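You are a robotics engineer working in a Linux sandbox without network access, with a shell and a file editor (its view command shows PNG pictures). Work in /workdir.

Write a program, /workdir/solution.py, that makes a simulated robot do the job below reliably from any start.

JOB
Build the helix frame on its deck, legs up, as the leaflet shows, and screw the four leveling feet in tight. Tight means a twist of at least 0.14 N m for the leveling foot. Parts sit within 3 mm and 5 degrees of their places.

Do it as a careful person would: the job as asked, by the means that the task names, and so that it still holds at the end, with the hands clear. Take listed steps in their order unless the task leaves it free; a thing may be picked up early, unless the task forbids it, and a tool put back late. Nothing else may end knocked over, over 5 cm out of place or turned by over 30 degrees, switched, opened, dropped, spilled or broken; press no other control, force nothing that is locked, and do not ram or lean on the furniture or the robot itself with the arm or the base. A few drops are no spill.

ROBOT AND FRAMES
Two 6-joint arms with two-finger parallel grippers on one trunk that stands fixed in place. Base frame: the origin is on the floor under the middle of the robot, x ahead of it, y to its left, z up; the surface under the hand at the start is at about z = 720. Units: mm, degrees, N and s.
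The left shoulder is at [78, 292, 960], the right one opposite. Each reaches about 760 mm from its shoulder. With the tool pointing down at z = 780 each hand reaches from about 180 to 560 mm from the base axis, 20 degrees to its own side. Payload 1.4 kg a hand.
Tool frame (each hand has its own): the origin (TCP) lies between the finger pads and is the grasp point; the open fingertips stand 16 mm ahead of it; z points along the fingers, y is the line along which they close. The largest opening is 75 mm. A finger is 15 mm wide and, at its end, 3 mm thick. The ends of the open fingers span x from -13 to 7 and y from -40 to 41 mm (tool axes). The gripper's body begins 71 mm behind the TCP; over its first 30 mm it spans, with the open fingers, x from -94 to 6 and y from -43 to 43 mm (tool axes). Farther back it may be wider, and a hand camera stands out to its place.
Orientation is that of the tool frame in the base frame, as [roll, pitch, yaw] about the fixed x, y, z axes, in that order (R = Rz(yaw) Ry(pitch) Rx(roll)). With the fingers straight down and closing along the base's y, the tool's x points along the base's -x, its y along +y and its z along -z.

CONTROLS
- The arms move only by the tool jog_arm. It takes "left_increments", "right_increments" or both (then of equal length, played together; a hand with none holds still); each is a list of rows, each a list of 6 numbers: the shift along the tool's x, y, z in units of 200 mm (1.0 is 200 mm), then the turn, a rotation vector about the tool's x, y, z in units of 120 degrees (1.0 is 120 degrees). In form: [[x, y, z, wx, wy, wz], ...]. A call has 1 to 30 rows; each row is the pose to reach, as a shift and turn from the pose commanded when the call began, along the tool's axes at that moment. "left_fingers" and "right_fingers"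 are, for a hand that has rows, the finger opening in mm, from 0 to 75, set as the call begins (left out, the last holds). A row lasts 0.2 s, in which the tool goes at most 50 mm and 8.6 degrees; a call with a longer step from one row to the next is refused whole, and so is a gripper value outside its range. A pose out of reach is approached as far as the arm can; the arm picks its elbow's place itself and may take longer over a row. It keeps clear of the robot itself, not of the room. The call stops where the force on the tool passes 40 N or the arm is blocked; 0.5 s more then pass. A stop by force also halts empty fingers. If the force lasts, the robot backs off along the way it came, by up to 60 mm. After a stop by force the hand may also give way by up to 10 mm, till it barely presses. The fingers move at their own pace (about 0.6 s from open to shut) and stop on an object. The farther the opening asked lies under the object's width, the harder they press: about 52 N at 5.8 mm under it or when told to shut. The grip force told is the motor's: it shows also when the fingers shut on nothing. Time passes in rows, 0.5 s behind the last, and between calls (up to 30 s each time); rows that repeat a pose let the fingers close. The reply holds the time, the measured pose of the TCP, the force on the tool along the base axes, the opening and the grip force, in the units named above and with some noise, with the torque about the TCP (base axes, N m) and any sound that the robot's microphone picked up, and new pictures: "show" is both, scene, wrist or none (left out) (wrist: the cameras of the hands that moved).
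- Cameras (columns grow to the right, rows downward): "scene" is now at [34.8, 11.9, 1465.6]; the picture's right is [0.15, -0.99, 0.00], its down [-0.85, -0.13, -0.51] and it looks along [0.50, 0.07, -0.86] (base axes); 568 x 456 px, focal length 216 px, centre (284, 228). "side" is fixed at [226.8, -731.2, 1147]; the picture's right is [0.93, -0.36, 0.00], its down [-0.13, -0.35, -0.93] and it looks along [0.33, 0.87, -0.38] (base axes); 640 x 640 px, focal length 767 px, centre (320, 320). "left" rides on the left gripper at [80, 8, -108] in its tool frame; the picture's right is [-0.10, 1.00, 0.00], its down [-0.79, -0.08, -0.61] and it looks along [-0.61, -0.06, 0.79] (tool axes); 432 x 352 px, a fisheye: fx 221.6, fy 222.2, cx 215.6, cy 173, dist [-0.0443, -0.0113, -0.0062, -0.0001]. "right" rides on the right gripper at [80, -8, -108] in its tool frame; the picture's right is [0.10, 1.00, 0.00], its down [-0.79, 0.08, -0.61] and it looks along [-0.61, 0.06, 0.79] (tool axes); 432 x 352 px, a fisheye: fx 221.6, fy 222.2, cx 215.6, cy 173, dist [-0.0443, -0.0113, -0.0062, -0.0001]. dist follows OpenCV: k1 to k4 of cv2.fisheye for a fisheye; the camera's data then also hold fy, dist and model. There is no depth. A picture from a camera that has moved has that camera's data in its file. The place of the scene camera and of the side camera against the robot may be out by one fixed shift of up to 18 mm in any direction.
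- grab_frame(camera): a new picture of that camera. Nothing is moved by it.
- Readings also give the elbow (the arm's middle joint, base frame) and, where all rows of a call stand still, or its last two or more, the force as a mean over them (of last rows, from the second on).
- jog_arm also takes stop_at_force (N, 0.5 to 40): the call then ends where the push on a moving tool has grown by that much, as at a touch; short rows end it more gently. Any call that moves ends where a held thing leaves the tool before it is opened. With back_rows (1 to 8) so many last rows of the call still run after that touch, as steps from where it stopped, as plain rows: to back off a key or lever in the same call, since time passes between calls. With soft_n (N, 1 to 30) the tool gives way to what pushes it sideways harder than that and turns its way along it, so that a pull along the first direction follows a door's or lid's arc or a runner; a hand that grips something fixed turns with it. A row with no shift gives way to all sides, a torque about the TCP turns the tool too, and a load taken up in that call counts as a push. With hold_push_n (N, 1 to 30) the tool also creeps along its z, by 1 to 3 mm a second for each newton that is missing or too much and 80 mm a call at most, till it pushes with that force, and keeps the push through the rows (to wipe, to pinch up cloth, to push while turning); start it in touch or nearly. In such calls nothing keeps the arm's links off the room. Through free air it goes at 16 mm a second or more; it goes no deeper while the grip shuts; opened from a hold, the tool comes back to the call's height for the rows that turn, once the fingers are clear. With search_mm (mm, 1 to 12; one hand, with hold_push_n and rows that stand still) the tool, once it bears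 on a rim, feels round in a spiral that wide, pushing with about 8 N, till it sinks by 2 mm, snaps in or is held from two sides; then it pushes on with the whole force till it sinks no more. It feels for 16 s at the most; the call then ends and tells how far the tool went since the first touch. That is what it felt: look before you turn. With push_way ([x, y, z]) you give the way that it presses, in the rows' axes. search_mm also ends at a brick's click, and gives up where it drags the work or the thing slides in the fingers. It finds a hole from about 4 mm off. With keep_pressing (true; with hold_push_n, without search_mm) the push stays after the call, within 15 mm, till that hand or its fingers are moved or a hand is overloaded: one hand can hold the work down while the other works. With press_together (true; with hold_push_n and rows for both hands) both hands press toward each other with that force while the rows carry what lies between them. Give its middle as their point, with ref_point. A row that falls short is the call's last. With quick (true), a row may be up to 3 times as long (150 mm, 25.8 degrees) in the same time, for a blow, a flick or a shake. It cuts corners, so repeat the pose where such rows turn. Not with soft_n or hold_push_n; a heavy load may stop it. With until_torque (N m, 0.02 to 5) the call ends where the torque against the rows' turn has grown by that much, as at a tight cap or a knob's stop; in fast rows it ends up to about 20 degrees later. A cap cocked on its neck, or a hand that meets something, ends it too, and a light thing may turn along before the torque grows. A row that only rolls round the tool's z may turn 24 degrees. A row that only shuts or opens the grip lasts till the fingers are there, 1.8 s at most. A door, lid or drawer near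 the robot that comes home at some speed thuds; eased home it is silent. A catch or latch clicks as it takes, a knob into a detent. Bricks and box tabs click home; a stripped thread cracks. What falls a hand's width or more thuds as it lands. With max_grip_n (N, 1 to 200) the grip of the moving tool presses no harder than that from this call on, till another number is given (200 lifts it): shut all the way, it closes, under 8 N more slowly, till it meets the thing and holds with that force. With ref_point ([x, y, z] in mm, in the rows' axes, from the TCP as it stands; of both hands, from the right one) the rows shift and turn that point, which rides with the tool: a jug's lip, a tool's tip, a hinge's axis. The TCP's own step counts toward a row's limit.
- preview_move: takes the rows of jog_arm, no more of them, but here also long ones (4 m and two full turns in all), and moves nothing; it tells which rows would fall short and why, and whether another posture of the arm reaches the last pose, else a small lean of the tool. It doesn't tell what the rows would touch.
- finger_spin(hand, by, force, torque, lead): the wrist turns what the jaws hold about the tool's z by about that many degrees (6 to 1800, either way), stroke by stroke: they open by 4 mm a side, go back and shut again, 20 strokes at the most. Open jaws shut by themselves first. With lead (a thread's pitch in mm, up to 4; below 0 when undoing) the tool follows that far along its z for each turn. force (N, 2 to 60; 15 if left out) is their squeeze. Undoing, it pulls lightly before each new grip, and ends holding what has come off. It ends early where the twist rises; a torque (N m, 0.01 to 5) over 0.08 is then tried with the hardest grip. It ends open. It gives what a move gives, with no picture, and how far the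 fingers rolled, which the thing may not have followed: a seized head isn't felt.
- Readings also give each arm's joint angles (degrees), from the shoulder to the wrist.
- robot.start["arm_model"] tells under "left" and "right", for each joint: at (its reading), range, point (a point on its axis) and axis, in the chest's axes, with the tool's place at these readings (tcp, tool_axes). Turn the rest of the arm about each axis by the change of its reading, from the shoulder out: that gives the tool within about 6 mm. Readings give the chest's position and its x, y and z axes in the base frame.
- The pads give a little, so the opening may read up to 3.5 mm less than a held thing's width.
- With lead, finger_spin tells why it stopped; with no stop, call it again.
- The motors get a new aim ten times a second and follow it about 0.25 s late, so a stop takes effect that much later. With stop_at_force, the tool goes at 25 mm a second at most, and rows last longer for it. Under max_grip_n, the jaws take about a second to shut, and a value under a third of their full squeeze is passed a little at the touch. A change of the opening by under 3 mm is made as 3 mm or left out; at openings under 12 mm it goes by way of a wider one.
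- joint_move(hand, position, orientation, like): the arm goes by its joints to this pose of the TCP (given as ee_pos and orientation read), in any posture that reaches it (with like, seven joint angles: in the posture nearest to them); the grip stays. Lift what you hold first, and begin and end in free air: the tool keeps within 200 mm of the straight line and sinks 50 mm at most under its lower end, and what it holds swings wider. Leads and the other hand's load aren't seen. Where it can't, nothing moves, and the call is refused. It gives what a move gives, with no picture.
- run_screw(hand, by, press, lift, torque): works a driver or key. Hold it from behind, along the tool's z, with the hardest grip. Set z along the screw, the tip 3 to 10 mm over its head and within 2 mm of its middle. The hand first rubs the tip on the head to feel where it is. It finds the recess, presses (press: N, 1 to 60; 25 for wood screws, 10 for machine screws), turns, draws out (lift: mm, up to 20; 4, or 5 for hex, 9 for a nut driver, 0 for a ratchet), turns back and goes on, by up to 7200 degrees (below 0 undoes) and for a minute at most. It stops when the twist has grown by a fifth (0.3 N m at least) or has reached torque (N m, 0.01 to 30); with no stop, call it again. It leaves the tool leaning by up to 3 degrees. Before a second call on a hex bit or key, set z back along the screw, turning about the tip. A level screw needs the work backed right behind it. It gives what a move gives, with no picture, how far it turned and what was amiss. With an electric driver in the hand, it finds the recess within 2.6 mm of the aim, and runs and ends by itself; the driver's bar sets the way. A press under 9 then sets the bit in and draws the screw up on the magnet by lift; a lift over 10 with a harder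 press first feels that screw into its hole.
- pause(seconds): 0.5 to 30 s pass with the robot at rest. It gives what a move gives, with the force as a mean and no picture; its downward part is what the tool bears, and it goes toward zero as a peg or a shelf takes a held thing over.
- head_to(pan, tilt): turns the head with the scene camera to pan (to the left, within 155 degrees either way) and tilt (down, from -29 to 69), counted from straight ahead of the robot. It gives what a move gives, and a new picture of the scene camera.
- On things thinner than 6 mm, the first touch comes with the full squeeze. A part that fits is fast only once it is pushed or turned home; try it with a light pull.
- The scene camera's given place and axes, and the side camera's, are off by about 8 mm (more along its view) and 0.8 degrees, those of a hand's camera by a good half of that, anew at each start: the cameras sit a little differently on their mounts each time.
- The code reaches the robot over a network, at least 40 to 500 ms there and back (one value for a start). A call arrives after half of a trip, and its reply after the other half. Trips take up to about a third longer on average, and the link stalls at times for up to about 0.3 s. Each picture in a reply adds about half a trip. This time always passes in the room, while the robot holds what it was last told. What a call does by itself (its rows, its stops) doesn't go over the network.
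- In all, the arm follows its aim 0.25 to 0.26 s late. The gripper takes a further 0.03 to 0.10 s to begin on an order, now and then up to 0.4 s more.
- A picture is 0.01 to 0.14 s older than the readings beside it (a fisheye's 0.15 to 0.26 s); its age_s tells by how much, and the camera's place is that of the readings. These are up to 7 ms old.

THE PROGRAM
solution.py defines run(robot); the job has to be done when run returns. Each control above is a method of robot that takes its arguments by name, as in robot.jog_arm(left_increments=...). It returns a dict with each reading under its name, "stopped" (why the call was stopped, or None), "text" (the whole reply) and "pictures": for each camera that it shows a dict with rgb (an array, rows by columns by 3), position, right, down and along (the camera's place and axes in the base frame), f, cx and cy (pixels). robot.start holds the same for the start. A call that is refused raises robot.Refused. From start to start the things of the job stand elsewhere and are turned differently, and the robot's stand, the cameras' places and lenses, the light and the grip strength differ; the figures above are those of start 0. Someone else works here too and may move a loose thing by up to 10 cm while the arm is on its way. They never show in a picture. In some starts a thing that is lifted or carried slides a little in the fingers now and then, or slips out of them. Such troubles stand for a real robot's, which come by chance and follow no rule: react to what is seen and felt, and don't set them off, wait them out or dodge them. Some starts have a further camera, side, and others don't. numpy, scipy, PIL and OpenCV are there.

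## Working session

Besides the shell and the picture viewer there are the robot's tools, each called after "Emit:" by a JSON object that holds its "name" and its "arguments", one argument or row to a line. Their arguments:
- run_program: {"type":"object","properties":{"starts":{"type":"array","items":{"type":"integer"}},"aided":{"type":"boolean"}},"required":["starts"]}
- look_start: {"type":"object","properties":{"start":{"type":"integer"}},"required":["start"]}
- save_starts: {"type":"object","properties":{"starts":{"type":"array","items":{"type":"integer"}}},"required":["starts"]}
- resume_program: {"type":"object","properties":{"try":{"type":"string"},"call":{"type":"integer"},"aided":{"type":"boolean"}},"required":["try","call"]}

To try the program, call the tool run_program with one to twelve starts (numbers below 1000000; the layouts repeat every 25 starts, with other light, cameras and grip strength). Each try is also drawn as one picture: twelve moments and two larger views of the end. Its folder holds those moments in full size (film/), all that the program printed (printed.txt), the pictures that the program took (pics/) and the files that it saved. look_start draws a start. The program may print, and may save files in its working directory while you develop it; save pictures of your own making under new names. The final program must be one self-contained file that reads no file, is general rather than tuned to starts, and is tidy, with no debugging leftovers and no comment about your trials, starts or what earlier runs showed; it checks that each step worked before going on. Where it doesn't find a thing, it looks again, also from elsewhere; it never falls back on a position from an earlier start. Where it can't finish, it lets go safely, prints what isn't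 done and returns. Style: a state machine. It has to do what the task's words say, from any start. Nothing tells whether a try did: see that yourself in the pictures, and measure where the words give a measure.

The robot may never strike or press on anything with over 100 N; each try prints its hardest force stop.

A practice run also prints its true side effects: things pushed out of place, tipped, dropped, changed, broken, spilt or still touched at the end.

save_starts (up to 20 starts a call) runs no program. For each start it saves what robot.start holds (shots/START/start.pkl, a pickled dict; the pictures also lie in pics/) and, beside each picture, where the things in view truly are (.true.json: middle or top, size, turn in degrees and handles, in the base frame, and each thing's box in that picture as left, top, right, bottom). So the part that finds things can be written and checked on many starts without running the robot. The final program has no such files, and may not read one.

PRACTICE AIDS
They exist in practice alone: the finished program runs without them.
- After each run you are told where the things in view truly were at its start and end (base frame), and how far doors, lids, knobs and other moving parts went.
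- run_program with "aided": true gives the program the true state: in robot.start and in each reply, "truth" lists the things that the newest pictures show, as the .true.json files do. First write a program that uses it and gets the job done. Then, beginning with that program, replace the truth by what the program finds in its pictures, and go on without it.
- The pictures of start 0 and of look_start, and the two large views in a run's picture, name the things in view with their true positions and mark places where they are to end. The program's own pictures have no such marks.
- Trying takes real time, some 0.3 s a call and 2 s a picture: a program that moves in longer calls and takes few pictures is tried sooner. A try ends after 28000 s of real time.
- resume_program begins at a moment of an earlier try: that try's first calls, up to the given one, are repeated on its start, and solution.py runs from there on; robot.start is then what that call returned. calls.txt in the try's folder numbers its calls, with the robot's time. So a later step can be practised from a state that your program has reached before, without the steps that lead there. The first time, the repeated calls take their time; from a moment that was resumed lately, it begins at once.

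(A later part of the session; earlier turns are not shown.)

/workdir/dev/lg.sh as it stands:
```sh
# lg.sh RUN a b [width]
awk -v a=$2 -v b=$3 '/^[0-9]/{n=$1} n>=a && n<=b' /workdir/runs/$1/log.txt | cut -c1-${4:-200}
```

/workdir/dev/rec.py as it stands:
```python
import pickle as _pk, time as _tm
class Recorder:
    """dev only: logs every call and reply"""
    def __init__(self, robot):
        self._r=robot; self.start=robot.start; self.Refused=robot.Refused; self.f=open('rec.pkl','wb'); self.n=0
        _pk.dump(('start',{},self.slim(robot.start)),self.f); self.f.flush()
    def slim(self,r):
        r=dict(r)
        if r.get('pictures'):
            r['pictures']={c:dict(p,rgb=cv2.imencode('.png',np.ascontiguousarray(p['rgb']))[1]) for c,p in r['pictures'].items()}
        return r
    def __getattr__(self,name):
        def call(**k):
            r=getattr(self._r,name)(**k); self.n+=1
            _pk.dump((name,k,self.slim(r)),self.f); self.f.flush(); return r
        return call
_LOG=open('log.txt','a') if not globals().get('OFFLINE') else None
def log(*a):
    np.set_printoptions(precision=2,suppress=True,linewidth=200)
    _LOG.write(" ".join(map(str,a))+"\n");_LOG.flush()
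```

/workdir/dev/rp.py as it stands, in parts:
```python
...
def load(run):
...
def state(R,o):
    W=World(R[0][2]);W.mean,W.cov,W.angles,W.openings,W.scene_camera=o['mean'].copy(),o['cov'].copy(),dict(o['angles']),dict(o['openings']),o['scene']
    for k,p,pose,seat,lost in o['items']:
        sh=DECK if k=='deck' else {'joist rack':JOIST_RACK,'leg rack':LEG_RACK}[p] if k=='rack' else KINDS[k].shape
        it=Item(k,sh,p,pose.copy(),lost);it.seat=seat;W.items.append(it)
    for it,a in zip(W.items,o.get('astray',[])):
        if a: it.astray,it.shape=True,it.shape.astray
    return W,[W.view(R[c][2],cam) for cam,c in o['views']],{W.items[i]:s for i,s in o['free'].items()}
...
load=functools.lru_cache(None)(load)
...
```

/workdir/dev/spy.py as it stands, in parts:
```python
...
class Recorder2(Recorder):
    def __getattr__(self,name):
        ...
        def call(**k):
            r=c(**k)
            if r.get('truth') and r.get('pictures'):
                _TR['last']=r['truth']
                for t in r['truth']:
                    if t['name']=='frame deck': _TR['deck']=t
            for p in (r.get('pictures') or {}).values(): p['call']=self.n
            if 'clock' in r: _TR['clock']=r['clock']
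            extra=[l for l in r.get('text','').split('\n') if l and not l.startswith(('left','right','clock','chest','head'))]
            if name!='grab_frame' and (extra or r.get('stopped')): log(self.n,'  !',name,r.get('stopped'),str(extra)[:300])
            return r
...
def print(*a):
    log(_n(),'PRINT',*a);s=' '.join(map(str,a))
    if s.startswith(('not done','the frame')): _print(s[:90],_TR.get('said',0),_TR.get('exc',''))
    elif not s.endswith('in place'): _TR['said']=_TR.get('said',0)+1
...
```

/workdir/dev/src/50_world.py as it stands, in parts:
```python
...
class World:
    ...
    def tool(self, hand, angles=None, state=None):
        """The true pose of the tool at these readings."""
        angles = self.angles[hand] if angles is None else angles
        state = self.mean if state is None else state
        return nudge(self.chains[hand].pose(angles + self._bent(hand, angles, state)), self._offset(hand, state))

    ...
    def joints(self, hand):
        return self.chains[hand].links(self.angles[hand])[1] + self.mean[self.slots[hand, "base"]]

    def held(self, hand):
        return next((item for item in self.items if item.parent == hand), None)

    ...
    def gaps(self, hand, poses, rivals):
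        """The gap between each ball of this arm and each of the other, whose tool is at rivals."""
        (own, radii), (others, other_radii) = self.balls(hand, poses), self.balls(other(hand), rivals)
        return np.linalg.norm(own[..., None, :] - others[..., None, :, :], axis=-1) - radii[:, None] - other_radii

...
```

```bash
cd /workdir/dev; sed -i "s/'chest','head'))\]/'chest','head','stops so far'))]/" spy.py; sed -i 's/| cut -c1/| grep -v "None \\[.stops so far" | cut -c1/' lg.sh; sh lg.sh 018_start22 0 20 150 | grep -v "== choose\|misfit"; echo ...; sh lg.sh 018_start22 44 86 200 | grep -v "== choose"
```

```text
plan 22 ('foot', 0, 0.8, 'foot')
2 == survey t=2 cpu=1 tries=0 
  locate deck 1.00
  locate joist rack 0.99
  locate leg rack 0.58
3 look s   ok 0.96/1035 inn [0.5 -4.0 20.3 0.2 0.1 0.1]
4 look l  W ok 0.99/825 inn [15.5 6.6 6.1 1.8 1.1 -0.8]
5 look l  W ok 0.99/1252 inn [1.3 -0.9 -0.2 -0.1 -0.2 -0.0]
7 look r  W ok 0.91/934 inn [6.4 1.7 5.6 0.6 -1.0 1.7]
7 == take_stock t=19 cpu=8 tries=0 
8 look r  W ok 0.90/982 inn [-1.1 0.1 0.2 0.0 0.3 0.2]
9 look r  W ok 0.90/738 inn [-0.8 0.6 -1.0 0.1 0.2 0.2]
10 look r  W ok 0.94/872 inn [-0.3 1.0 -2.0 0.1 0.4 0.2]
11 look r  W ok 0.72/715 inn [0.6 0.2 -3.0 0.3 0.5 -0.0]
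12 look r  W ok 0.97/617 inn [1.1 0.4 0.2 0.3 -0.2 -0.1]
    find_feet 5 [468.4 -418.7 732.9] 190 1.14[452.7 -353.5 726.9] 1.08[375.5 -358.0 727.2] 1.01[364.9 -468.7 744.9] 0.71[577.5 -466.3 744.8] 0.41[438.
12   moved foot [-14.7 65.5 -8.1 -24.4 177.5 0.0] T est-true [1.3 -0.5 -0.1] z733 tilt 180/179
12   moved foot [-91.9 60.9 -7.8 -123.5 -127.7 0.0] T est-true [1.4 -1.7 0.2] z733 tilt 180/178
12   moved foot [-102.6 -49.8 9.9 -0.9 -1.9 0.0] T est-true [1.5 -1.4 -0.1] z739 tilt 0/2
13 look r  W ok 0.78/317 inn [-1.1 0.5 0.6 0.1 -0.0 0.0]
14 look r  W ok 0.92/596 inn [0.7 -1.4 0.3 0.1 -0.4 -0.2]
15 look r  W ok 0.70/376 inn [0.5 -0.9 -0.2 -0.2 -0.3 -0.0]
15   moved foot [110.2 -47.7 9.8 0.6 -0.2 -0.0] T est-true [1.4 -0.6 -0.2] z739 tilt 0/1
15   examine foot True [577.5 -466.3 744.8]
15 == draw_deck t=51 cpu=14 tries=0 
  pull 266.0 [521.7 -151.4] -87.4 [-150.7 0.0 0.0]
16 look r  W UNSOUND 0.42/204 inn [0.0 0.0 0.0 0.0 0.0 0.0]
16 PRINT the deck is not where it was
16 == survey t=54 cpu=14 tries=1 
  locate deck 1.00
  locate joist rack 1.00
  locate leg rack 0.84
18 look s   ok 0.99/1085 inn [-0.2 0.3 0.4 -0.0 -0.0 -0.0]
19 look l  W ok 0.99/1022 inn [-0.3 -0.4 -0.0 0.1 0.1 0.1]
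20 look l  W ok 0.99/1330 inn [0.3 -0.4 -0.0 -0.1 -0.2 -0.0]
...
45 look r +  ok 0.86/389 inn [1.4 0.7 1.2 0.2 -0.1 0.1] | leg 0.78/67 d[-0.0 -0.0 0.0 -0.0 0.1 0.0] T est-true [1.0 0.0 0.7] z779 tilt 1/1
45   misfit [0.7 3.9 0.7] F [-1.6 -0.4 2.9]
45 == let_go t=139 cpu=22 tries=1.5 
49 look r +  ok 0.91/556 inn [-0.5 -1.0 -0.6 0.2 -0.1 0.1] | leg 0.89/123 d[3.3 -0.7 0.3 -0.1 -0.5 -0.3] T est-true [-0.2 -0.1 0.3] z779 tilt 0/0 vs [127]
49   misfit [0.8 4.1 0.3] F 
49 == study t=145 cpu=23 tries=1.75 
51 look r  W ok 0.89/540 inn [0.3 -0.7 0.8 -0.2 -0.3 0.3]
52 look r  W ok 0.91/553 inn [0.7 0.5 0.1 0.5 -0.0 0.1]
53 look r  W ok 0.91/519 inn [0.2 -0.5 -0.7 -0.1 -0.5 0.2]
    fit_wood 0.99 160 [1.0 -0.5 -0.2 0.3 0.4 -0.1] [1.0 0.1 0.0 -0.1 1.0 0.0 -0.0 -0.0 1.0 472.9 -250.0 829.1]
53   moved leg [0.7 -0.3 -0.2 0.3 0.4 0.0] T est-true [0.1 -0.1 0.1] z779 tilt 0/0
53   examine leg True [472.0 -249.5 829.3]
53   misfit [0.6 4.2 0.1] F 
53 == take t=161 cpu=24 tries=2.0 leg right seat 3 stop 3 passed False score 16.3 grasp 3 w24.0 [0.0 0.0 -1.0 -2.0 0.0 -17.0] axis [-0.0 -0.0 1.0]
54 look r   ok 0.92/744 inn [-0.8 0.3 0.1 0.3 -0.2 -0.0] | leg 0.91/85 d[0.5 0.5 0.0 0.1 0.0 0.0] T est-true [0.6 0.5 0.1] z779 tilt 0/0
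55 look r   ok 0.89/659 inn [0.2 0.5 -0.3 0.1 -0.1 -0.1] | leg 0.61/65 d[0.3 0.0 0.0 -0.0 0.1 0.1] T est-true [0.8 0.6 0.1] z779 tilt 0/0
56   clasp True 23.1 err [0.7 -1.0 -0.4 -0.0 -0.2 -0.3]
57 == carry_on t=174 cpu=25 tries=2.25 leg right seat 3 stop 3 passed False score 21.0
57 == bring t=174 cpu=25 tries=2.25 
60   ! joint_move stopped (right hand): the arm was blocked; the commanded pose is now the measured one ['the left forearm leant on something, up to 13 N', 'stops so far: 1', 'stopped (right hand): th
61 look l  W ok 0.85/356 inn [-0.5 -0.6 -2.6 -0.0 0.3 -0.3]
62 look r +  ok 0.93/469 inn [-1.2 -0.9 0.6 0.0 0.3 0.3] | leg 0.59/71 d[0.3 0.1 0.0 0.1 -0.5 -0.0] T est-true [0.0 3.1 -0.6] z836 tilt 1/1 vs [13]
62 == seat t=183 cpu=27 tries=2.25 
65 look r +  ok 0.92/460 inn [1.7 0.7 0.4 0.3 -0.2 -0.2] | leg 0.62/72 d[-0.1 0.0 0.1 0.1 0.1 -0.0] T est-true [1.1 1.0 -0.1] z830 tilt 1/1
65   misfit [0.2 -5.8 50.9] F [-2.5 0.3 -0.4]
66   misfit [0.2 -5.4 51.1] F [-1.3 0.2 -0.4]
67   misfit [0.2 -5.4 51.1] F [-1.2 -0.8 -0.3]
69 look r +  ok 0.93/465 inn [0.5 -0.3 0.1 0.0 0.0 -0.1] | leg 0.67/78 d[-0.2 -0.0 0.2 0.0 0.1 -0.0] T est-true [0.2 0.8 0.4] z830 tilt 1/1
70   misfit [0.3 -5.5 51.5] F [-2.4 0.0 -0.8]
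72   misfit [0.3 -5.4 51.6] F [-1.8 -0.5 -0.5]
73   misfit [0.1 -5.0 51.7] F [-1.9 -0.2 -0.5]
75 look r +  ok 0.94/467 inn [0.2 -0.2 0.0 0.0 0.0 0.0] | leg 0.70/82 d[-0.1 0.0 0.1 0.0 -0.0 -0.0] T est-true [0.5 1.0 0.8] z830 tilt 1/1
76   misfit [0.2 -5.0 51.9] F [-0.8 -0.6 -0.8]
78   misfit [0.7 -4.0 54.8] F [-1.0 0.5 -1.3]
79   misfit [2.7 -7.3 70.4] F [0.5 0.4 -0.4]
81 look r +  ok 0.93/372 inn [0.2 0.3 -0.1 0.1 -0.0 -0.1] | leg 0.67/79 d[-0.2 -0.0 0.2 0.0 0.0 -0.0] T est-true [-0.1 0.8 0.5] z851 tilt 1/2
83   misfit [1.7 -6.2 72.6] F [-2.2 -0.2 -0.9]
85 look r +  ok 0.95/379 inn [0.1 0.5 0.3 0.0 0.0 0.0] | leg 0.73/86 d[-0.1 -0.1 0.2 -0.0 -0.1 -0.0] T est-true [0.7 1.1 1.1] z851 tilt 1/2
85   misfit [1.8 -5.7 73.1] F [-2.2 -0.2 -0.9]
86 PRINT the leg didn't go home
86 == carry_on t=202 cpu=28 tries=3.5 leg right seat 3 stop 3 passed False score 9.0
86 == bring t=202 cpu=28 tries=3.5 
```

```bash
cd /workdir/dev; cat > g1.py <<'E'
from rp import *
R,O=load('018_start22')
for n in range(57,66):
    nm,k,r=R[n];print(n,nm,{a:(len(b) if isinstance(b,list) and len(b)>7 or 'incr' in a else b) for a,b in k.items()},r.get('left_joint angles'),r.get('right_joint angles'),r.get('left_elbow'),r.get('right_elbow'),r.get('left_ee_pos'),r.get('right_ee_pos'))
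print(R[60][2]['text'][-400:])
for n in (61,65,123,124,185):
  for o in [o for o in O if o['n']==n][:1]:
    W,V,F=state(R,o);W.held('right').width=24
    g=W.gaps('left',W.tool('left'),W.tool('right'));i,j=np.unravel_index(g.argmin(),g.shape);print(n,g.min(),i,j,'joints L',W.joints('left').round().tolist(),'R',W.joints('right').round().tolist())
E
python3 g1.py; ls ../runs/018_start22/film; sed -n 1,95p src/40_kin.py
```

```text
57 jog_arm {'right_increments': 12} [-3.4, -3.2, 0.0, 107.8, 75.0, 88.0, -2.4] [6.2, 44.8, 0.0, 67.2, 66.7, 88.7, 4.8] [65.1, 300.2, 1223.8] [265.1, -278.0, 1147.1] [275.2, 308.8, 979.2] [473.8, -247.8, 870.1]
58 jog_arm {'show': 'wrist', 'right_increments': 13} [-3.4, -3.2, 0.0, 107.8, 75.0, 88.0, -2.4] [1.3, 34.7, 0.0, 84.7, 60.7, 89.3, 88.7] [65.1, 300.2, 1223.8] [230.0, -296.1, 1177.0] [275.1, 308.8, 979.1] [470.2, -244.8, 869.4]
59 jog_arm {'left_fingers': 75.0, 'show': 'wrist', 'left_increments': 26} [73.0, 43.0, 0.0, 63.0, 46.2, 139.0, 52.2] [1.3, 34.6, 0.0, 84.7, 60.7, 89.3, 88.7] [118.0, 109.1, 1153.0] [230.0, -296.1, 1177.0] [312.1, -172.8, 945.8] [470.4, -245.0, 869.7]
60 joint_move {'hand': 'left', 'position': [351.12662854601456, -232.30411276953498, 897.6268497826048], 'orientation': [-174.147865237506, 59.674092270270805, 176.60098239450159], 'like': [71.3277474674405, 56.016031428295555, 0.0, 54.90177690149728, 29.356373914055435, 139.22820762625207, 45.76871402836507]} [72.6, 44.7, 0.0, 62.1, 42.4, 140.0, 47.3] [1.0, 34.7, 0.0, 84.7, 60.7, 89.2, 88.6] [122.0, 103.9, 1148.0] [229.9, -296.9, 1177.1] [322.6, -180.5, 941.7] [470.9, -246.4, 869.4]
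61 grab_frame {'camera': 'left'} None None None None None None
62 grab_frame {'camera': 'left'} None None None None None None
63 jog_arm {'show': 'wrist', 'right_increments': 16} [72.6, 44.8, 0.0, 62.1, 42.4, 140.0, 47.3] [1.0, 34.7, 0.0, 84.8, 60.7, 89.2, 88.6] [122.0, 103.9, 1147.1] [229.9, -296.9, 1177.1] [322.6, -180.5, 941.5] [471.0, -246.2, 869.3]
64 jog_arm {'show': 'wrist', 'right_increments': 16} [72.6, 44.8, 0.0, 62.2, 42.4, 140.0, 47.3] [1.1, 34.7, 0.0, 86.2, 59.7, 89.3, 88.8] [122.0, 103.9, 1147.1] [229.9, -296.9, 1177.1] [322.6, -180.5, 941.5] [466.9, -246.3, 863.0]
65 grab_frame {'camera': 'left'} None None None None None None
ight_grasp_force: 58.1
right_joint angles: [1.0, 34.7, 0.0, 84.7, 60.7, 89.2, 88.6]
right_elbow: [229.9, -296.9, 1177.1]
the left forearm leant on something, up to 13 N
chest position: [-0.0, -0.0, 960.0]
chest axes: [[1.0, 0.0, 0.0], [0.0, 1.0, 0.0], [0.0, 0.0, 1.0]]
head pan, tilt: [-13.7, 60.5]
stops so far: 1
stopped (right hand): the arm was blocked; the commanded pose is now the measured one
61 65.25858794524223 11 2 joints L [[59.0, 295.0, 920.0], [65.0, 276.0, 961.0], [121.0, 98.0, 1148.0], [196.0, -142.0, 1135.0], [218.0, -210.0, 1091.0], [237.0, -181.0, 1052.0]] R [[63.0, -301.0, 918.0], [83.0, -300.0, 959.0], [233.0, -297.0, 1176.0], [476.0, -293.0, 1108.0], [515.0, -292.0, 1034.0], [476.0, -293.0, 999.0]]
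65 65.75115362092691 11 2 joints L [[59.0, 295.0, 921.0], [65.0, 276.0, 962.0], [120.0, 99.0, 1150.0], [196.0, -142.0, 1136.0], [217.0, -210.0, 1092.0], [236.0, -181.0, 1053.0]] R [[63.0, -301.0, 918.0], [83.0, -300.0, 959.0], [233.0, -297.0, 1176.0], [474.0, -293.0, 1102.0], [513.0, -292.0, 1027.0], [473.0, -292.0, 992.0]]
124 71.49736776816212 11 2 joints L [[58.0, 295.0, 922.0], [64.0, 276.0, 963.0], [123.0, 93.0, 1144.0], [200.0, -146.0, 1122.0], [222.0, -215.0, 1080.0], [240.0, -189.0, 1038.0]] R [[63.0, -301.0, 918.0], [83.0, -301.0, 959.0], [235.0, -298.0, 1174.0], [476.0, -294.0, 1099.0], [516.0, -293.0, 1025.0], [477.0, -293.0, 990.0]]
185 56.195318036846885 11 2 joints L [[58.0, 296.0, 922.0], [65.0, 277.0, 963.0], [121.0, 107.0, 1157.0], [201.0, -132.0, 1155.0], [224.0, -201.0, 1113.0], [243.0, -172.0, 1073.0]] R [[63.0, -301.0, 918.0], [83.0, -301.0, 959.0], [236.0, -300.0, 1174.0], [477.0, -298.0, 1101.0], [516.0, -298.0, 1027.0], [477.0, -297.0, 992.0]]
00_0s.png
01_35s.png
02_66s.png
03_95s.png
04_139s.png
05_202s.png
06_287s.png
07_402s.png
08_562s.png
09_659s.png
10_781s.png
11_876s.png
# ---------------------------------------------------------------- arm kinematics

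JOINTS = [0, 1, 3, 4, 5, 6]  # of the seven readings, those that belong to real joints


class Chain:
    """Kinematics of one arm: a turning base, three hinges in one plane and a two-axis wrist."""

    def __init__(self, model, chest):
        self.at = np.array(model["at"])[JOINTS]
        self.axes = np.array([unit(model["axis"][i]) for i in JOINTS])
        self.points = np.array(model["point"])[JOINTS] + chest
        self.limits = np.array(model["range"])[JOINTS]
        self.home = rigid(square_up(np.array(model["tool_axes"]).T), np.array(model["tcp"]) + chest)
        self.sign = round(self.axes[0, 2])
        tool, points, _ = self.links([0, 0, 90, 0, 90, 0])
        self.base = np.array([*points[0, :2], points[1, 2]])
        self.shoulder = points[1, 0] - points[0, 0]
        self.upper = points[2, 2] - points[1, 2]
        fore = points[3] - points[2]
        self.fore, self.crook = norm(fore), math.degrees(math.atan2(fore[2], fore[0]))
        self.wrist = points[4, 0] - points[3, 0]
        self.straight = np.array([0, 0, self.crook, 90 - self.crook, 90, 0])
        self.centre = carry(inv(tool), [points[4, 0], points[3, 1], points[3, 2]])

    def links(self, angles):
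        """The tool's pose, and a point and the axis of each joint."""
        pose, points, axes = np.eye(4), [], []
        for point, axis, angle in zip(self.points, self.axes, np.asarray(angles) - self.at):
            points.append(carry(pose, point))
            axes.append(pose[:3, :3] @ axis)
            matrix = rot(axis * angle)
            pose = pose @ rigid(matrix, point - matrix @ point)
        return pose @ self.home, np.array(points), np.array(axes)

    def pose(self, angles):
        return self.links(angles)[0]

    def poses(self, postures):
        poses = np.eye(4)
        for point, axis, angles in zip(self.points, self.axes, (postures - self.at).T):
            steps = np.tile(np.eye(4), (len(angles), 1, 1))
            steps[:, :3, :3] = Rotation.from_rotvec(np.radians(np.outer(angles, axis))).as_matrix()
            steps[:, :3, 3] = point - steps[:, :3, :3] @ point
            poses = poses @ steps
        return poses @ self.home

    def jacobian(self, angles):
        tool, points, axes = self.links(angles)
        return np.vstack([np.radians(np.cross(axes, tool[:3, 3] - points)).T, axes.T])

    def sharpen(self, angles, pose):
        """The coarsely rounded joint readings, refined by the tool's pose as read."""
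        jacobian = self.jacobian(angles)
        return angles + np.linalg.solve(jacobian.T @ jacobian + np.eye(6), jacobian.T @ gap(self.pose(angles), pose))

    def weight(self, angles):
        """Roughly the torque, in N m, that the arm's own weight puts on each joint."""
        tool, points, axes = self.links(angles)
        centres = np.array([points[0], (points[1] + points[2]) / 2, (points[2] + points[3]) / 2,
                            (points[3] + points[4]) / 2, points[5], carry(tool, (-44, 0, -85))])
        mass = np.triu(np.tile([0, 1.5, 1.0, 0.45, 0.4, 0.6], (6, 1)))
        lever = mass @ centres - mass.sum(1)[:, None] * points
        return 9.81e-3 * (lever[:, 0] * axes[:, 1] - lever[:, 1] * axes[:, 0])

    def solve(self, poses):
        """Joint angles for tool poses, and the length of arm that is left to stretch."""
        x, y, z = np.moveaxis(poses[..., :3, :3] @ self.centre + poses[..., :3, 3] - self.base, -1, 0)
        swing = np.arctan2(y, x)
        c, s = np.cos(swing)[..., None], np.sin(swing)[..., None]
        ahead, aside = c * poses[..., 0, :3] + s * poses[..., 1, :3], c * poses[..., 1, :3] - s * poses[..., 0, :3]
        dip = np.arctan2(-poses[..., 2, 2], ahead[..., 2])
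        side = np.arcsin(np.clip(aside[..., 2], -1, 1))
        roll = np.arctan2(aside[..., 0], aside[..., 1])
        out = np.hypot(x, y) - self.shoulder - self.wrist * np.cos(dip)
        up = z + self.wrist * np.sin(dip)
        stretch = np.hypot(out, up)
        cosine = (stretch ** 2 - self.upper ** 2 - self.fore ** 2) / (2 * self.upper * self.fore)
        bend = np.arccos(np.clip(cosine, -1, 1))
        lean = np.arctan2(out, up) - np.arctan2(self.fore * np.sin(bend), self.upper + self.fore * np.cos(bend))
        angles = np.stack([self.sign * swing, lean, bend, dip - lean - bend, -self.sign * side, self.sign * roll], -1)
        return np.degrees(angles) + self.straight, self.upper + self.fore - stretch

    def bones(self, angles):
        """Where the elbow, the next hinge and the wrist are in each of these postures."""
        angles = np.radians(angles - self.straight)
        swing, slopes = angles[..., :1, None], (angles[..., 1:4].cumsum(-1) + (0, 0, math.pi / 2))[..., None]
        ahead = np.cos(swing) * EX + self.sign * np.sin(swing) * EY
        steps = (np.sin(slopes) * ahead + np.cos(slopes) * EZ) * [[self.upper], [self.fore], [self.wrist]]
        return self.base + self.shoulder * ahead + steps.cumsum(-2)

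    def room(self, angles, spare):
        """How far, roughly in degrees, a posture is from limits and awkward ones (below 0: out of reach)."""
        ends = np.minimum(angles - self.limits[:, 0], self.limits[:, 1] - angles).min(-1)
        return np.minimum(np.minimum(ends, spare / 2), 72 - abs(angles[..., 4] - 90))
```

```bash
cd /workdir/dev; ls; wc -l src/*.py; cat mk.sh; cat build.py
```

```text
aims.py
build.py
cam0.py
camdata.pkl
devlib.py
dims.py
e1.py
e2.py
e3.py
e4.py
e5.py
e6.py
exp1.py
exp2.py
exp20.py
exp21.py
exp3.py
exp4.py
exp5.py
exp6.py
exp7.py
exp8.py
exp9.py
expbase.py
fb.pkl
fb.py
fb2.py
fb2_0.pkl
fb2_1.pkl
fb3.py
feet_fit.pkl
g1.py
h1.py
h2.py
h3.py
h4.py
h5.py
hb.pkl
hb.py
hb2.py
kin.py
kin0.py
lg.sh
mk.sh
mock.py
mounts.pkl
pc.py
pv.py
rec.py
replay.py
rp.py
spy.py
src
src_016
sub.py
t1.py
t10.py
t11.py
t12.py
t13.py
t14.py
t15.py
t16.py
t17.py
t18.py
t19.py
t2.py
t20.py
t21.py
t22.py
t23.py
t24.py
t25.py
t26.py
t27.py
t28.py
t29.py
t3.py
t30.py
t31.py
t32.py
t4.py
t5.py
t6.py
t7.py
t8.py
t9.py
tf.py
v1.py
v2.py
v3.py
w1.py
   122 src/10_geom.py
   112 src/20_shape.py
   144 src/25_parts.py
   254 src/30_view.py
    95 src/40_kin.py
   258 src/50_world.py
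    70 src/55_survey.py
   138 src/60_arm.py
    37 src/62_relief.py
   157 src/63_feet.py
    74 src/64_wood.py
   369 src/65_plan.py
    49 src/70_screw.py
   696 src/90_job.py
  2575 total
cd /workdir/dev; MAIN=1 python3 build.py rec.py spy.py "$@"
import sys,glob,os
skip=('90',) if len(sys.argv)>1 and not os.environ.get('MAIN') else ()
parts=[open(f).read().strip('\n') for f in sorted(glob.glob('/workdir/dev/src/*.py')) if os.path.basename(f)[:2] not in skip]
parts+=[open(f).read().strip('\n') for f in sys.argv[1:]]
open('/workdir/solution.py','w').write('\n\n\n'.join(parts)+'\n')
compile(open('/workdir/solution.py').read(),'solution.py','exec')
```

```bash
cd /workdir/dev; cat src/40_kin.py src/50_world.py
```

```text
# ---------------------------------------------------------------- arm kinematics

JOINTS = [0, 1, 3, 4, 5, 6]  # of the seven readings, those that belong to real joints


class Chain:
    """Kinematics of one arm: a turning base, three hinges in one plane and a two-axis wrist."""

    def __init__(self, model, chest):
        self.at = np.array(model["at"])[JOINTS]
        self.axes = np.array([unit(model["axis"][i]) for i in JOINTS])
        self.points = np.array(model["point"])[JOINTS] + chest
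        self.limits = np.array(model["range"])[JOINTS]
        self.home = rigid(square_up(np.array(model["tool_axes"]).T), np.array(model["tcp"]) + chest)
        self.sign = round(self.axes[0, 2])
        tool, points, _ = self.links([0, 0, 90, 0, 90, 0])
        self.base = np.array([*points[0, :2], points[1, 2]])
        self.shoulder = points[1, 0] - points[0, 0]
        self.upper = points[2, 2] - points[1, 2]
        fore = points[3] - points[2]
        self.fore, self.crook = norm(fore), math.degrees(math.atan2(fore[2], fore[0]))
        self.wrist = points[4, 0] - points[3, 0]
        self.straight = np.array([0, 0, self.crook, 90 - self.crook, 90, 0])
        self.centre = carry(inv(tool), [points[4, 0], points[3, 1], points[3, 2]])

    def links(self, angles):
        """The tool's pose, and a point and the axis of each joint."""
        pose, points, axes = np.eye(4), [], []
        for point, axis, angle in zip(self.points, self.axes, np.asarray(angles) - self.at):
            points.append(carry(pose, point))
            axes.append(pose[:3, :3] @ axis)
            matrix = rot(axis * angle)
            pose = pose @ rigid(matrix, point - matrix @ point)
        return pose @ self.home, np.array(points), np.array(axes)

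    def pose(self, angles):
        return self.links(angles)[0]

    def poses(self, postures):
        poses = np.eye(4)
        for point, axis, angles in zip(self.points, self.axes, (postures - self.at).T):
            steps = np.tile(np.eye(4), (len(angles), 1, 1))
            steps[:, :3, :3] = Rotation.from_rotvec(np.radians(np.outer(angles, axis))).as_matrix()
            steps[:, :3, 3] = point - steps[:, :3, :3] @ point
            poses = poses @ steps
        return poses @ self.home

    def jacobian(self, angles):
        tool, points, axes = self.links(angles)
        return np.vstack([np.radians(np.cross(axes, tool[:3, 3] - points)).T, axes.T])

    def sharpen(self, angles, pose):
        """The coarsely rounded joint readings, refined by the tool's pose as read."""
        jacobian = self.jacobian(angles)
        return angles + np.linalg.solve(jacobian.T @ jacobian + np.eye(6), jacobian.T @ gap(self.pose(angles), pose))

    def weight(self, angles):
        """Roughly the torque, in N m, that the arm's own weight puts on each joint."""
        tool, points, axes = self.links(angles)
        centres = np.array([points[0], (points[1] + points[2]) / 2, (points[2] + points[3]) / 2,
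                            (points[3] + points[4]) / 2, points[5], carry(tool, (-44, 0, -85))])
        mass = np.triu(np.tile([0, 1.5, 1.0, 0.45, 0.4, 0.6], (6, 1)))
        lever = mass @ centres - mass.sum(1)[:, None] * points
        return 9.81e-3 * (lever[:, 0] * axes[:, 1] - lever[:, 1] * axes[:, 0])

    def solve(self, poses):
        """Joint angles for tool poses, and the length of arm that is left to stretch."""
        x, y, z = np.moveaxis(poses[..., :3, :3] @ self.centre + poses[..., :3, 3] - self.base, -1, 0)
        swing = np.arctan2(y, x)
        c, s = np.cos(swing)[..., None], np.sin(swing)[..., None]
        ahead, aside = c * poses[..., 0, :3] + s * poses[..., 1, :3], c * poses[..., 1, :3] - s * poses[..., 0, :3]
        dip = np.arctan2(-poses[..., 2, 2], ahead[..., 2])
        side = np.arcsin(np.clip(aside[..., 2], -1, 1))
        roll = np.arctan2(aside[..., 0], aside[..., 1])
        out = np.hypot(x, y) - self.shoulder - self.wrist * np.cos(dip)
        up = z + self.wrist * np.sin(dip)
        stretch = np.hypot(out, up)
        cosine = (stretch ** 2 - self.upper ** 2 - self.fore ** 2) / (2 * self.upper * self.fore)
        bend = np.arccos(np.clip(cosine, -1, 1))
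        lean = np.arctan2(out, up) - np.arctan2(self.fore * np.sin(bend), self.upper + self.fore * np.cos(bend))
        angles = np.stack([self.sign * swing, lean, bend, dip - lean - bend, -self.sign * side, self.sign * roll], -1)
        return np.degrees(angles) + self.straight, self.upper + self.fore - stretch

    def bones(self, angles):
        """Where the elbow, the next hinge and the wrist are in each of these postures."""
        angles = np.radians(angles - self.straight)
        swing, slopes = angles[..., :1, None], (angles[..., 1:4].cumsum(-1) + (0, 0, math.pi / 2))[..., None]
        ahead = np.cos(swing) * EX + self.sign * np.sin(swing) * EY
        steps = (np.sin(slopes) * ahead + np.cos(slopes) * EZ) * [[self.upper], [self.fore], [self.wrist]]
        return self.base + self.shoulder * ahead + steps.cumsum(-2)

    def room(self, angles, spare):
        """How far, roughly in degrees, a posture is from limits and awkward ones (below 0: out of reach)."""
        ends = np.minimum(angles - self.limits[:, 0], self.limits[:, 1] - angles).min(-1)
        return np.minimum(np.minimum(ends, spare / 2), 72 - abs(angles[..., 4] - 90))
# ---------------------------------------------------------------- what is known about the scene

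HANDS = ("left", "right")
BASES = ("deck", "joist rack", "leg rack")
SAG = np.array([0, 0.08, 0.05, 0.7, 0.3, 0.3])  # degrees that each joint yields per N m, unseen by its motor
TRUNK = (130, 840)  # front and top of the robot's own plate, from which the arms keep their distance
PLAY = np.array([0.9, 0.9, 0.9, 0.25, 0.25, 0.25])  # error of the tool's pose that is new at each place
DOUBTS = {
    **{(hand, key): sigma for hand in HANDS for key, sigma in (
        ("zero", [1.0, 1.2, 1.2, 2.4, 1.8, 1.8]), ("sag", [0, 0.08, 0.15, 0.3, 0.3, 0.3]), ("base", [10, 6, 4]),
        ("mount", [4, 4, 4.5, 0.3, 0.3, 0.3]), ("play", PLAY))},
    "scene": [8, 8, 8, 0.6, 0.6, 0.6],
    **{base: [0, 0, 0] for base in BASES},
}


def other(hand):
    return HANDS[hand == "left"]


class Item:
    """A shape with its pose in a parent frame: the deck, a rack or a hand."""

    def __init__(self, kind, shape, parent, pose, lost=False):
        self.kind, self.shape, self.parent, self.pose = kind, shape, parent, pose
        self.seat = self.target = None  # the seat on the deck that it stands in, and the one that it is meant for
        self.like = np.eye(4)  # which of its like turns it has in the seat
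        self.width = 0.0  # the opening at which the fingers took it
        self.turned = 0.0  # how far it has been screwed in
        self.shunned = 0.0  # for each grasp, how much speaks against trying it again
        self.failures = collections.Counter()  # how often, in this grasp, it failed to be seated or handed over
        self.searches = 0  # how often it has been searched for since it got lost
        self.sure, self.done, self.lost, self.astray = True, False, lost, lost


class World:
    """A Kalman filter over the arms' errors, the cameras' mounts and the places of deck and racks."""

    def __init__(self, start):
        ends = np.cumsum([len(sigma) for sigma in DOUBTS.values()])
        self.slots = {key: slice(end - len(sigma), end) for (key, sigma), end in zip(DOUBTS.items(), ends)}
        self.mean = np.zeros(ends[-1])
        self.cov = np.diag(np.concatenate(list(DOUBTS.values())) ** 2)
        self.chains = {hand: Chain(start["arm_model"][hand], np.array(start["chest position"])) for hand in HANDS}
        self.angles, self.openings, self.items, self.stops = {}, {}, [], 0
        self.read(start)
        self.mounts = {hand: inv(self.chains[hand].pose(self.angles[hand])) @ View(start["pictures"][hand]).given
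                       for hand in HANDS}
        self.scene_camera = View(start["pictures"]["scene"]).given

    def read(self, reply):
        self.stops += bool(reply.get("stopped"))
        for hand in HANDS:
            angles = self.chains[hand].sharpen(np.array(reply[hand + "_joint angles"])[JOINTS],
                                               rigid(from_euler(reply[hand + "_orientation"]), reply[hand + "_ee_pos"]))
            kept = math.exp(-norm(angles - self.angles.get(hand, angles)) / 15)
            at = self.slots[hand, "play"]
            self.mean[at] *= kept
            self.cov[at] *= kept
            self.cov[:, at] *= kept
            self.cov[at, at] += np.diag(PLAY ** 2 * (1.03 - kept ** 2))
            self.angles[hand], self.openings[hand] = angles, reply[hand + "_opening"]

    def place(self, base, pose, sigma=(10, 10, 2)):
        at = self.slots[base]
        self.mean[at] = pose[0, 3], pose[1, 3], yaw_of(pose)
        self.cov[at] = self.cov[:, at] = 0
        self.loosen(base, sigma)

    def loosen(self, base, sigma):
        self.cov[self.slots[base], self.slots[base]] += np.diag(np.square(sigma, dtype=float))

    def _bent(self, hand, angles, state):
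        sag = (SAG + state[self.slots[hand, "sag"]]) * self.chains[hand].weight(angles)
        return state[self.slots[hand, "zero"]] + sag

    def _offset(self, hand, state):
        return state[self.slots[hand, "play"]] + np.r_[state[self.slots[hand, "base"]], 0, 0, 0]

    def tool(self, hand, angles=None, state=None):
        """The true pose of the tool at these readings."""
        angles = self.angles[hand] if angles is None else angles
        state = self.mean if state is None else state
        return nudge(self.chains[hand].pose(angles + self._bent(hand, angles, state)), self._offset(hand, state))

    def tools(self, hand, path):
        """Nearly the true poses of the tool along a path of readings."""
        bent = np.linspace(*(self._bent(hand, angles, self.mean) for angles in path[[0, -1]]), len(path))
        return shift(*self._offset(hand, self.mean)[:3]) @ self.chains[hand].poses(path + bent)

    def joints(self, hand):
        return self.chains[hand].links(self.angles[hand])[1] + self.mean[self.slots[hand, "base"]]

    def held(self, hand):
        return next((item for item in self.items if item.parent == hand), None)

    def parts(self, name):
        return [item for item in self.items if item.kind == name]

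    def free_seats(self, name):
        parts = self.parts(name)
        return [seat for seat in range(len(parts)) if not any(part.done and part.seat == seat for part in parts)]

    def _solved(self, hand, poses):
        offset, poses = self._offset(hand, self.mean), np.array(poses)
        poses[..., :3, :3] = rot(-offset[3:]) @ poses[..., :3, :3]
        poses[..., :3, 3] -= offset[:3]
        return self.chains[hand].solve(poses)

    def readings(self, hand, pose):
        """The joint readings at which the tool truly has this pose."""
        angles = self._solved(hand, pose)[0]
        return angles - self._bent(hand, angles, self.mean)

    def room(self, hand, poses):
        """How easily the arm reaches each of these poses (below 0: not at all)."""
        angles, spare = self._solved(hand, poses)
        angles = angles - self.mean[self.slots[hand, "zero"]]
        hull = carry_all(np.asarray(poses), HAND_CORNERS)[..., ::2] - self.mean[self.slots[hand, "base"]][::2]
        off_trunk = np.linalg.norm(np.maximum(hull - TRUNK, 0), axis=-1).min(-1)
        chain = self.chains[hand]
        return np.min([chain.room(angles, spare), angles[..., 2] - chain.crook - 12, off_trunk - 44], 0)

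    def spare(self, hand, poses):
        """The length of arm that is left to stretch at each of these poses."""
        return self._solved(hand, poses)[1]

    def balls(self, hand, poses):
        """Middles and radii of balls that cover the forearm, the hand and what it holds, at each of these tool poses."""
        held = self.held(hand)
        finger = FINGER_BALLS + (0, (held.width if held else 75) / 2, 0, 0)
        load = [(*point, 10) for point in carry(held.pose, held.shape.skin[::4])] if held else []
        balls = np.vstack([HAND_BALLS, finger, finger * (1, -1, 1, 1), *load])
        bones = self.chains[hand].bones(self._solved(hand, poses)[0]) + self.mean[self.slots[hand, "base"]]
        middles = np.concatenate([LIMB_BALLS @ bones, carry_all(poses, balls[:, :3])], -2)
        return middles, np.r_[[LIMB_RADIUS] * len(LIMB_BALLS), balls[:, 3]]

    def gaps(self, hand, poses, rivals):
        """The gap between each ball of this arm and each of the other, whose tool is at rivals."""
        (own, radii), (others, other_radii) = self.balls(hand, poses), self.balls(other(hand), rivals)
        return np.linalg.norm(own[..., None, :] - others[..., None, :, :], axis=-1) - radii[:, None] - other_radii

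    def frame(self, name, state=None):
        state = self.mean if state is None else state
        if name in HANDS:
            return self.tool(name, state=state)
        if name in BASES:
            x, y, yaw = state[self.slots[name]]
            return planar(x, y, TABLE, yaw)
        if name == "scene camera":
            return nudge(self.scene_camera, state[self.slots["scene"]])
        if name == "table":
            return shift(z=TABLE)
        hand = name.split()[0]
        return self.tool(hand, state=state) @ nudge(self.mounts[hand], state[self.slots[hand, "mount"]])

    def pose(self, item):
        return self.frame(item.parent) @ item.pose

    def attach(self, item, parent):
        item.pose, item.parent = inv(self.frame(parent)) @ self.pose(item), parent

    def view(self, reply, camera):
        view = View(reply["pictures"][camera])
        view.camera = camera
        if camera == "scene":
            self.scene_camera = view.given
        view.pose = self.frame(camera + " camera")
        for hand in HANDS:
            if hand == camera:
                mask_hand(view, self.tool(hand), self.openings[hand])
            else:
                mask_arm(view, self.joints(hand), self.tool(hand), self.openings[hand])
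        return view

    def _sensitivity(self, names):
        """How the named frames shift and turn with the state."""
        blocks = []
        for name in names:
            block, pose, owner = np.zeros((6, len(self.mean))), self.frame(name), name.replace(" camera", "")
            for key, at in self.slots.items():
                if owner in (key, key[0]):
                    for i in range(at.start, at.stop):
                        state = self.mean.copy()
                        state[i] += 0.01
                        block[:, i] = gap(pose, self.frame(name, state)) / 0.01
            blocks.append(block)
        return np.vstack(blocks)

    def _cast(self, view, free):
        """The items that matter in a view, each with the shape to trace and the weight of its edges."""
        cast = []
        for item in self.items:
            points = carry(self.pose(item), item.shape.skin)
            if item in free or not item.lost and view.clear(view.pixels(points), view.inside).any():
                near = view.camera == "scene" or np.linalg.norm(points - view.pose[:3, 3], axis=1).min() < 330
                weight = 1.0 if item in free or item.parent == "deck" else 0.5 * near * (item.parent in BASES)
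                shape = item.shape if item.parent in BASES else item.shape.whole
                cast.append((item, shape, weight * (len(shape.points) > 0)))
        if view.camera in HANDS and not self.held(view.camera) and self.openings[view.camera] > 15:
            cast += [(Item("finger", finger, view.camera, shift(y=side * self.openings[view.camera] / 2)), finger, 0.3)
                     for side, finger in FINGERS.items()]
        return cast

    def measure(self, views, free=None, wide=False):
        """Fits all that the views show. free maps items to how far their own poses may be off.

        Returns the fit, with the share and the amount of each item's edges that were found.
        """
        free = free or {}
        casts = [self._cast(view, free) for view in views]
        names = sorted({view.camera + " camera" for view in views} | {role[0].parent for cast in casts for role in cast})
        poses = [self.frame(name) for name in names]
        link = self._sensitivity(names)
        variance, modes = np.linalg.eigh(link @ self.cov @ link.T)
        modes, variance = modes[:, variance > 1e-5], variance[variance > 1e-5]
        count, root = len(variance), modes * np.sqrt(variance)

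        def own_pose(item, x):
            if item not in free:
                return item.pose
            at = count + 6 * list(free).index(item)
            return item.pose @ twist(x[at:at + 6] * np.asarray(free[item]))

        def layout(x):
            frames = dict(zip(names, map(nudge, poses, (root @ x[:count]).reshape(-1, 6))))
            eyes = [inv(frames[view.camera + " camera"]) for view in views]
            return [[(shape, eye @ frames[item.parent] @ own_pose(item, x), weight) for item, shape, weight in cast]
                    for eye, cast in zip(eyes, casts)]

        fit = Fit(views, layout, np.ones(count + 6 * len(free)))
        if wide or fit.refine().support(view=0)[0] < 0.72:
            fit.x[:] = 0
            fit.search(1.3, 30 if wide else 16)
        share, amount = fit.support(view=0)
        fit.sound = share > 0.55 and amount > 60
        fit.share, fit.amount = {}, {}
        for item in self.items:
            traces = [t for v, t in fit.traces if casts[v][t.index][0] is item]
            fit.amount[item] = sum((t.trust * t.good).sum() for t in traces)
            fit.share[item] = fit.amount[item] / (sum(t.trust.sum() for t in traces) + 1e-6)
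        fit.gain = self.cov @ link.T @ modes / np.sqrt(variance)
        fit.poses = {item: own_pose(item, fit.x) for item in free if fit.share[item] > 0.4}
        return fit

    def accept(self, fit):
        """Takes a fit into the estimate if it is sound."""
        if fit.sound:
            count = fit.gain.shape[1]
            self.mean += fit.gain @ fit.x[:count]
            self.cov += fit.gain @ (np.linalg.inv(fit.normal)[:count, :count] - np.eye(count)) @ fit.gain.T
            for item, pose in fit.poses.items():
                item.pose = pose
            for view in fit.views:
                view.pose = self.frame(view.camera + " camera")
            for base in BASES:
                self.loosen(base, (0.3, 0.3, 0.06))
        return fit
```

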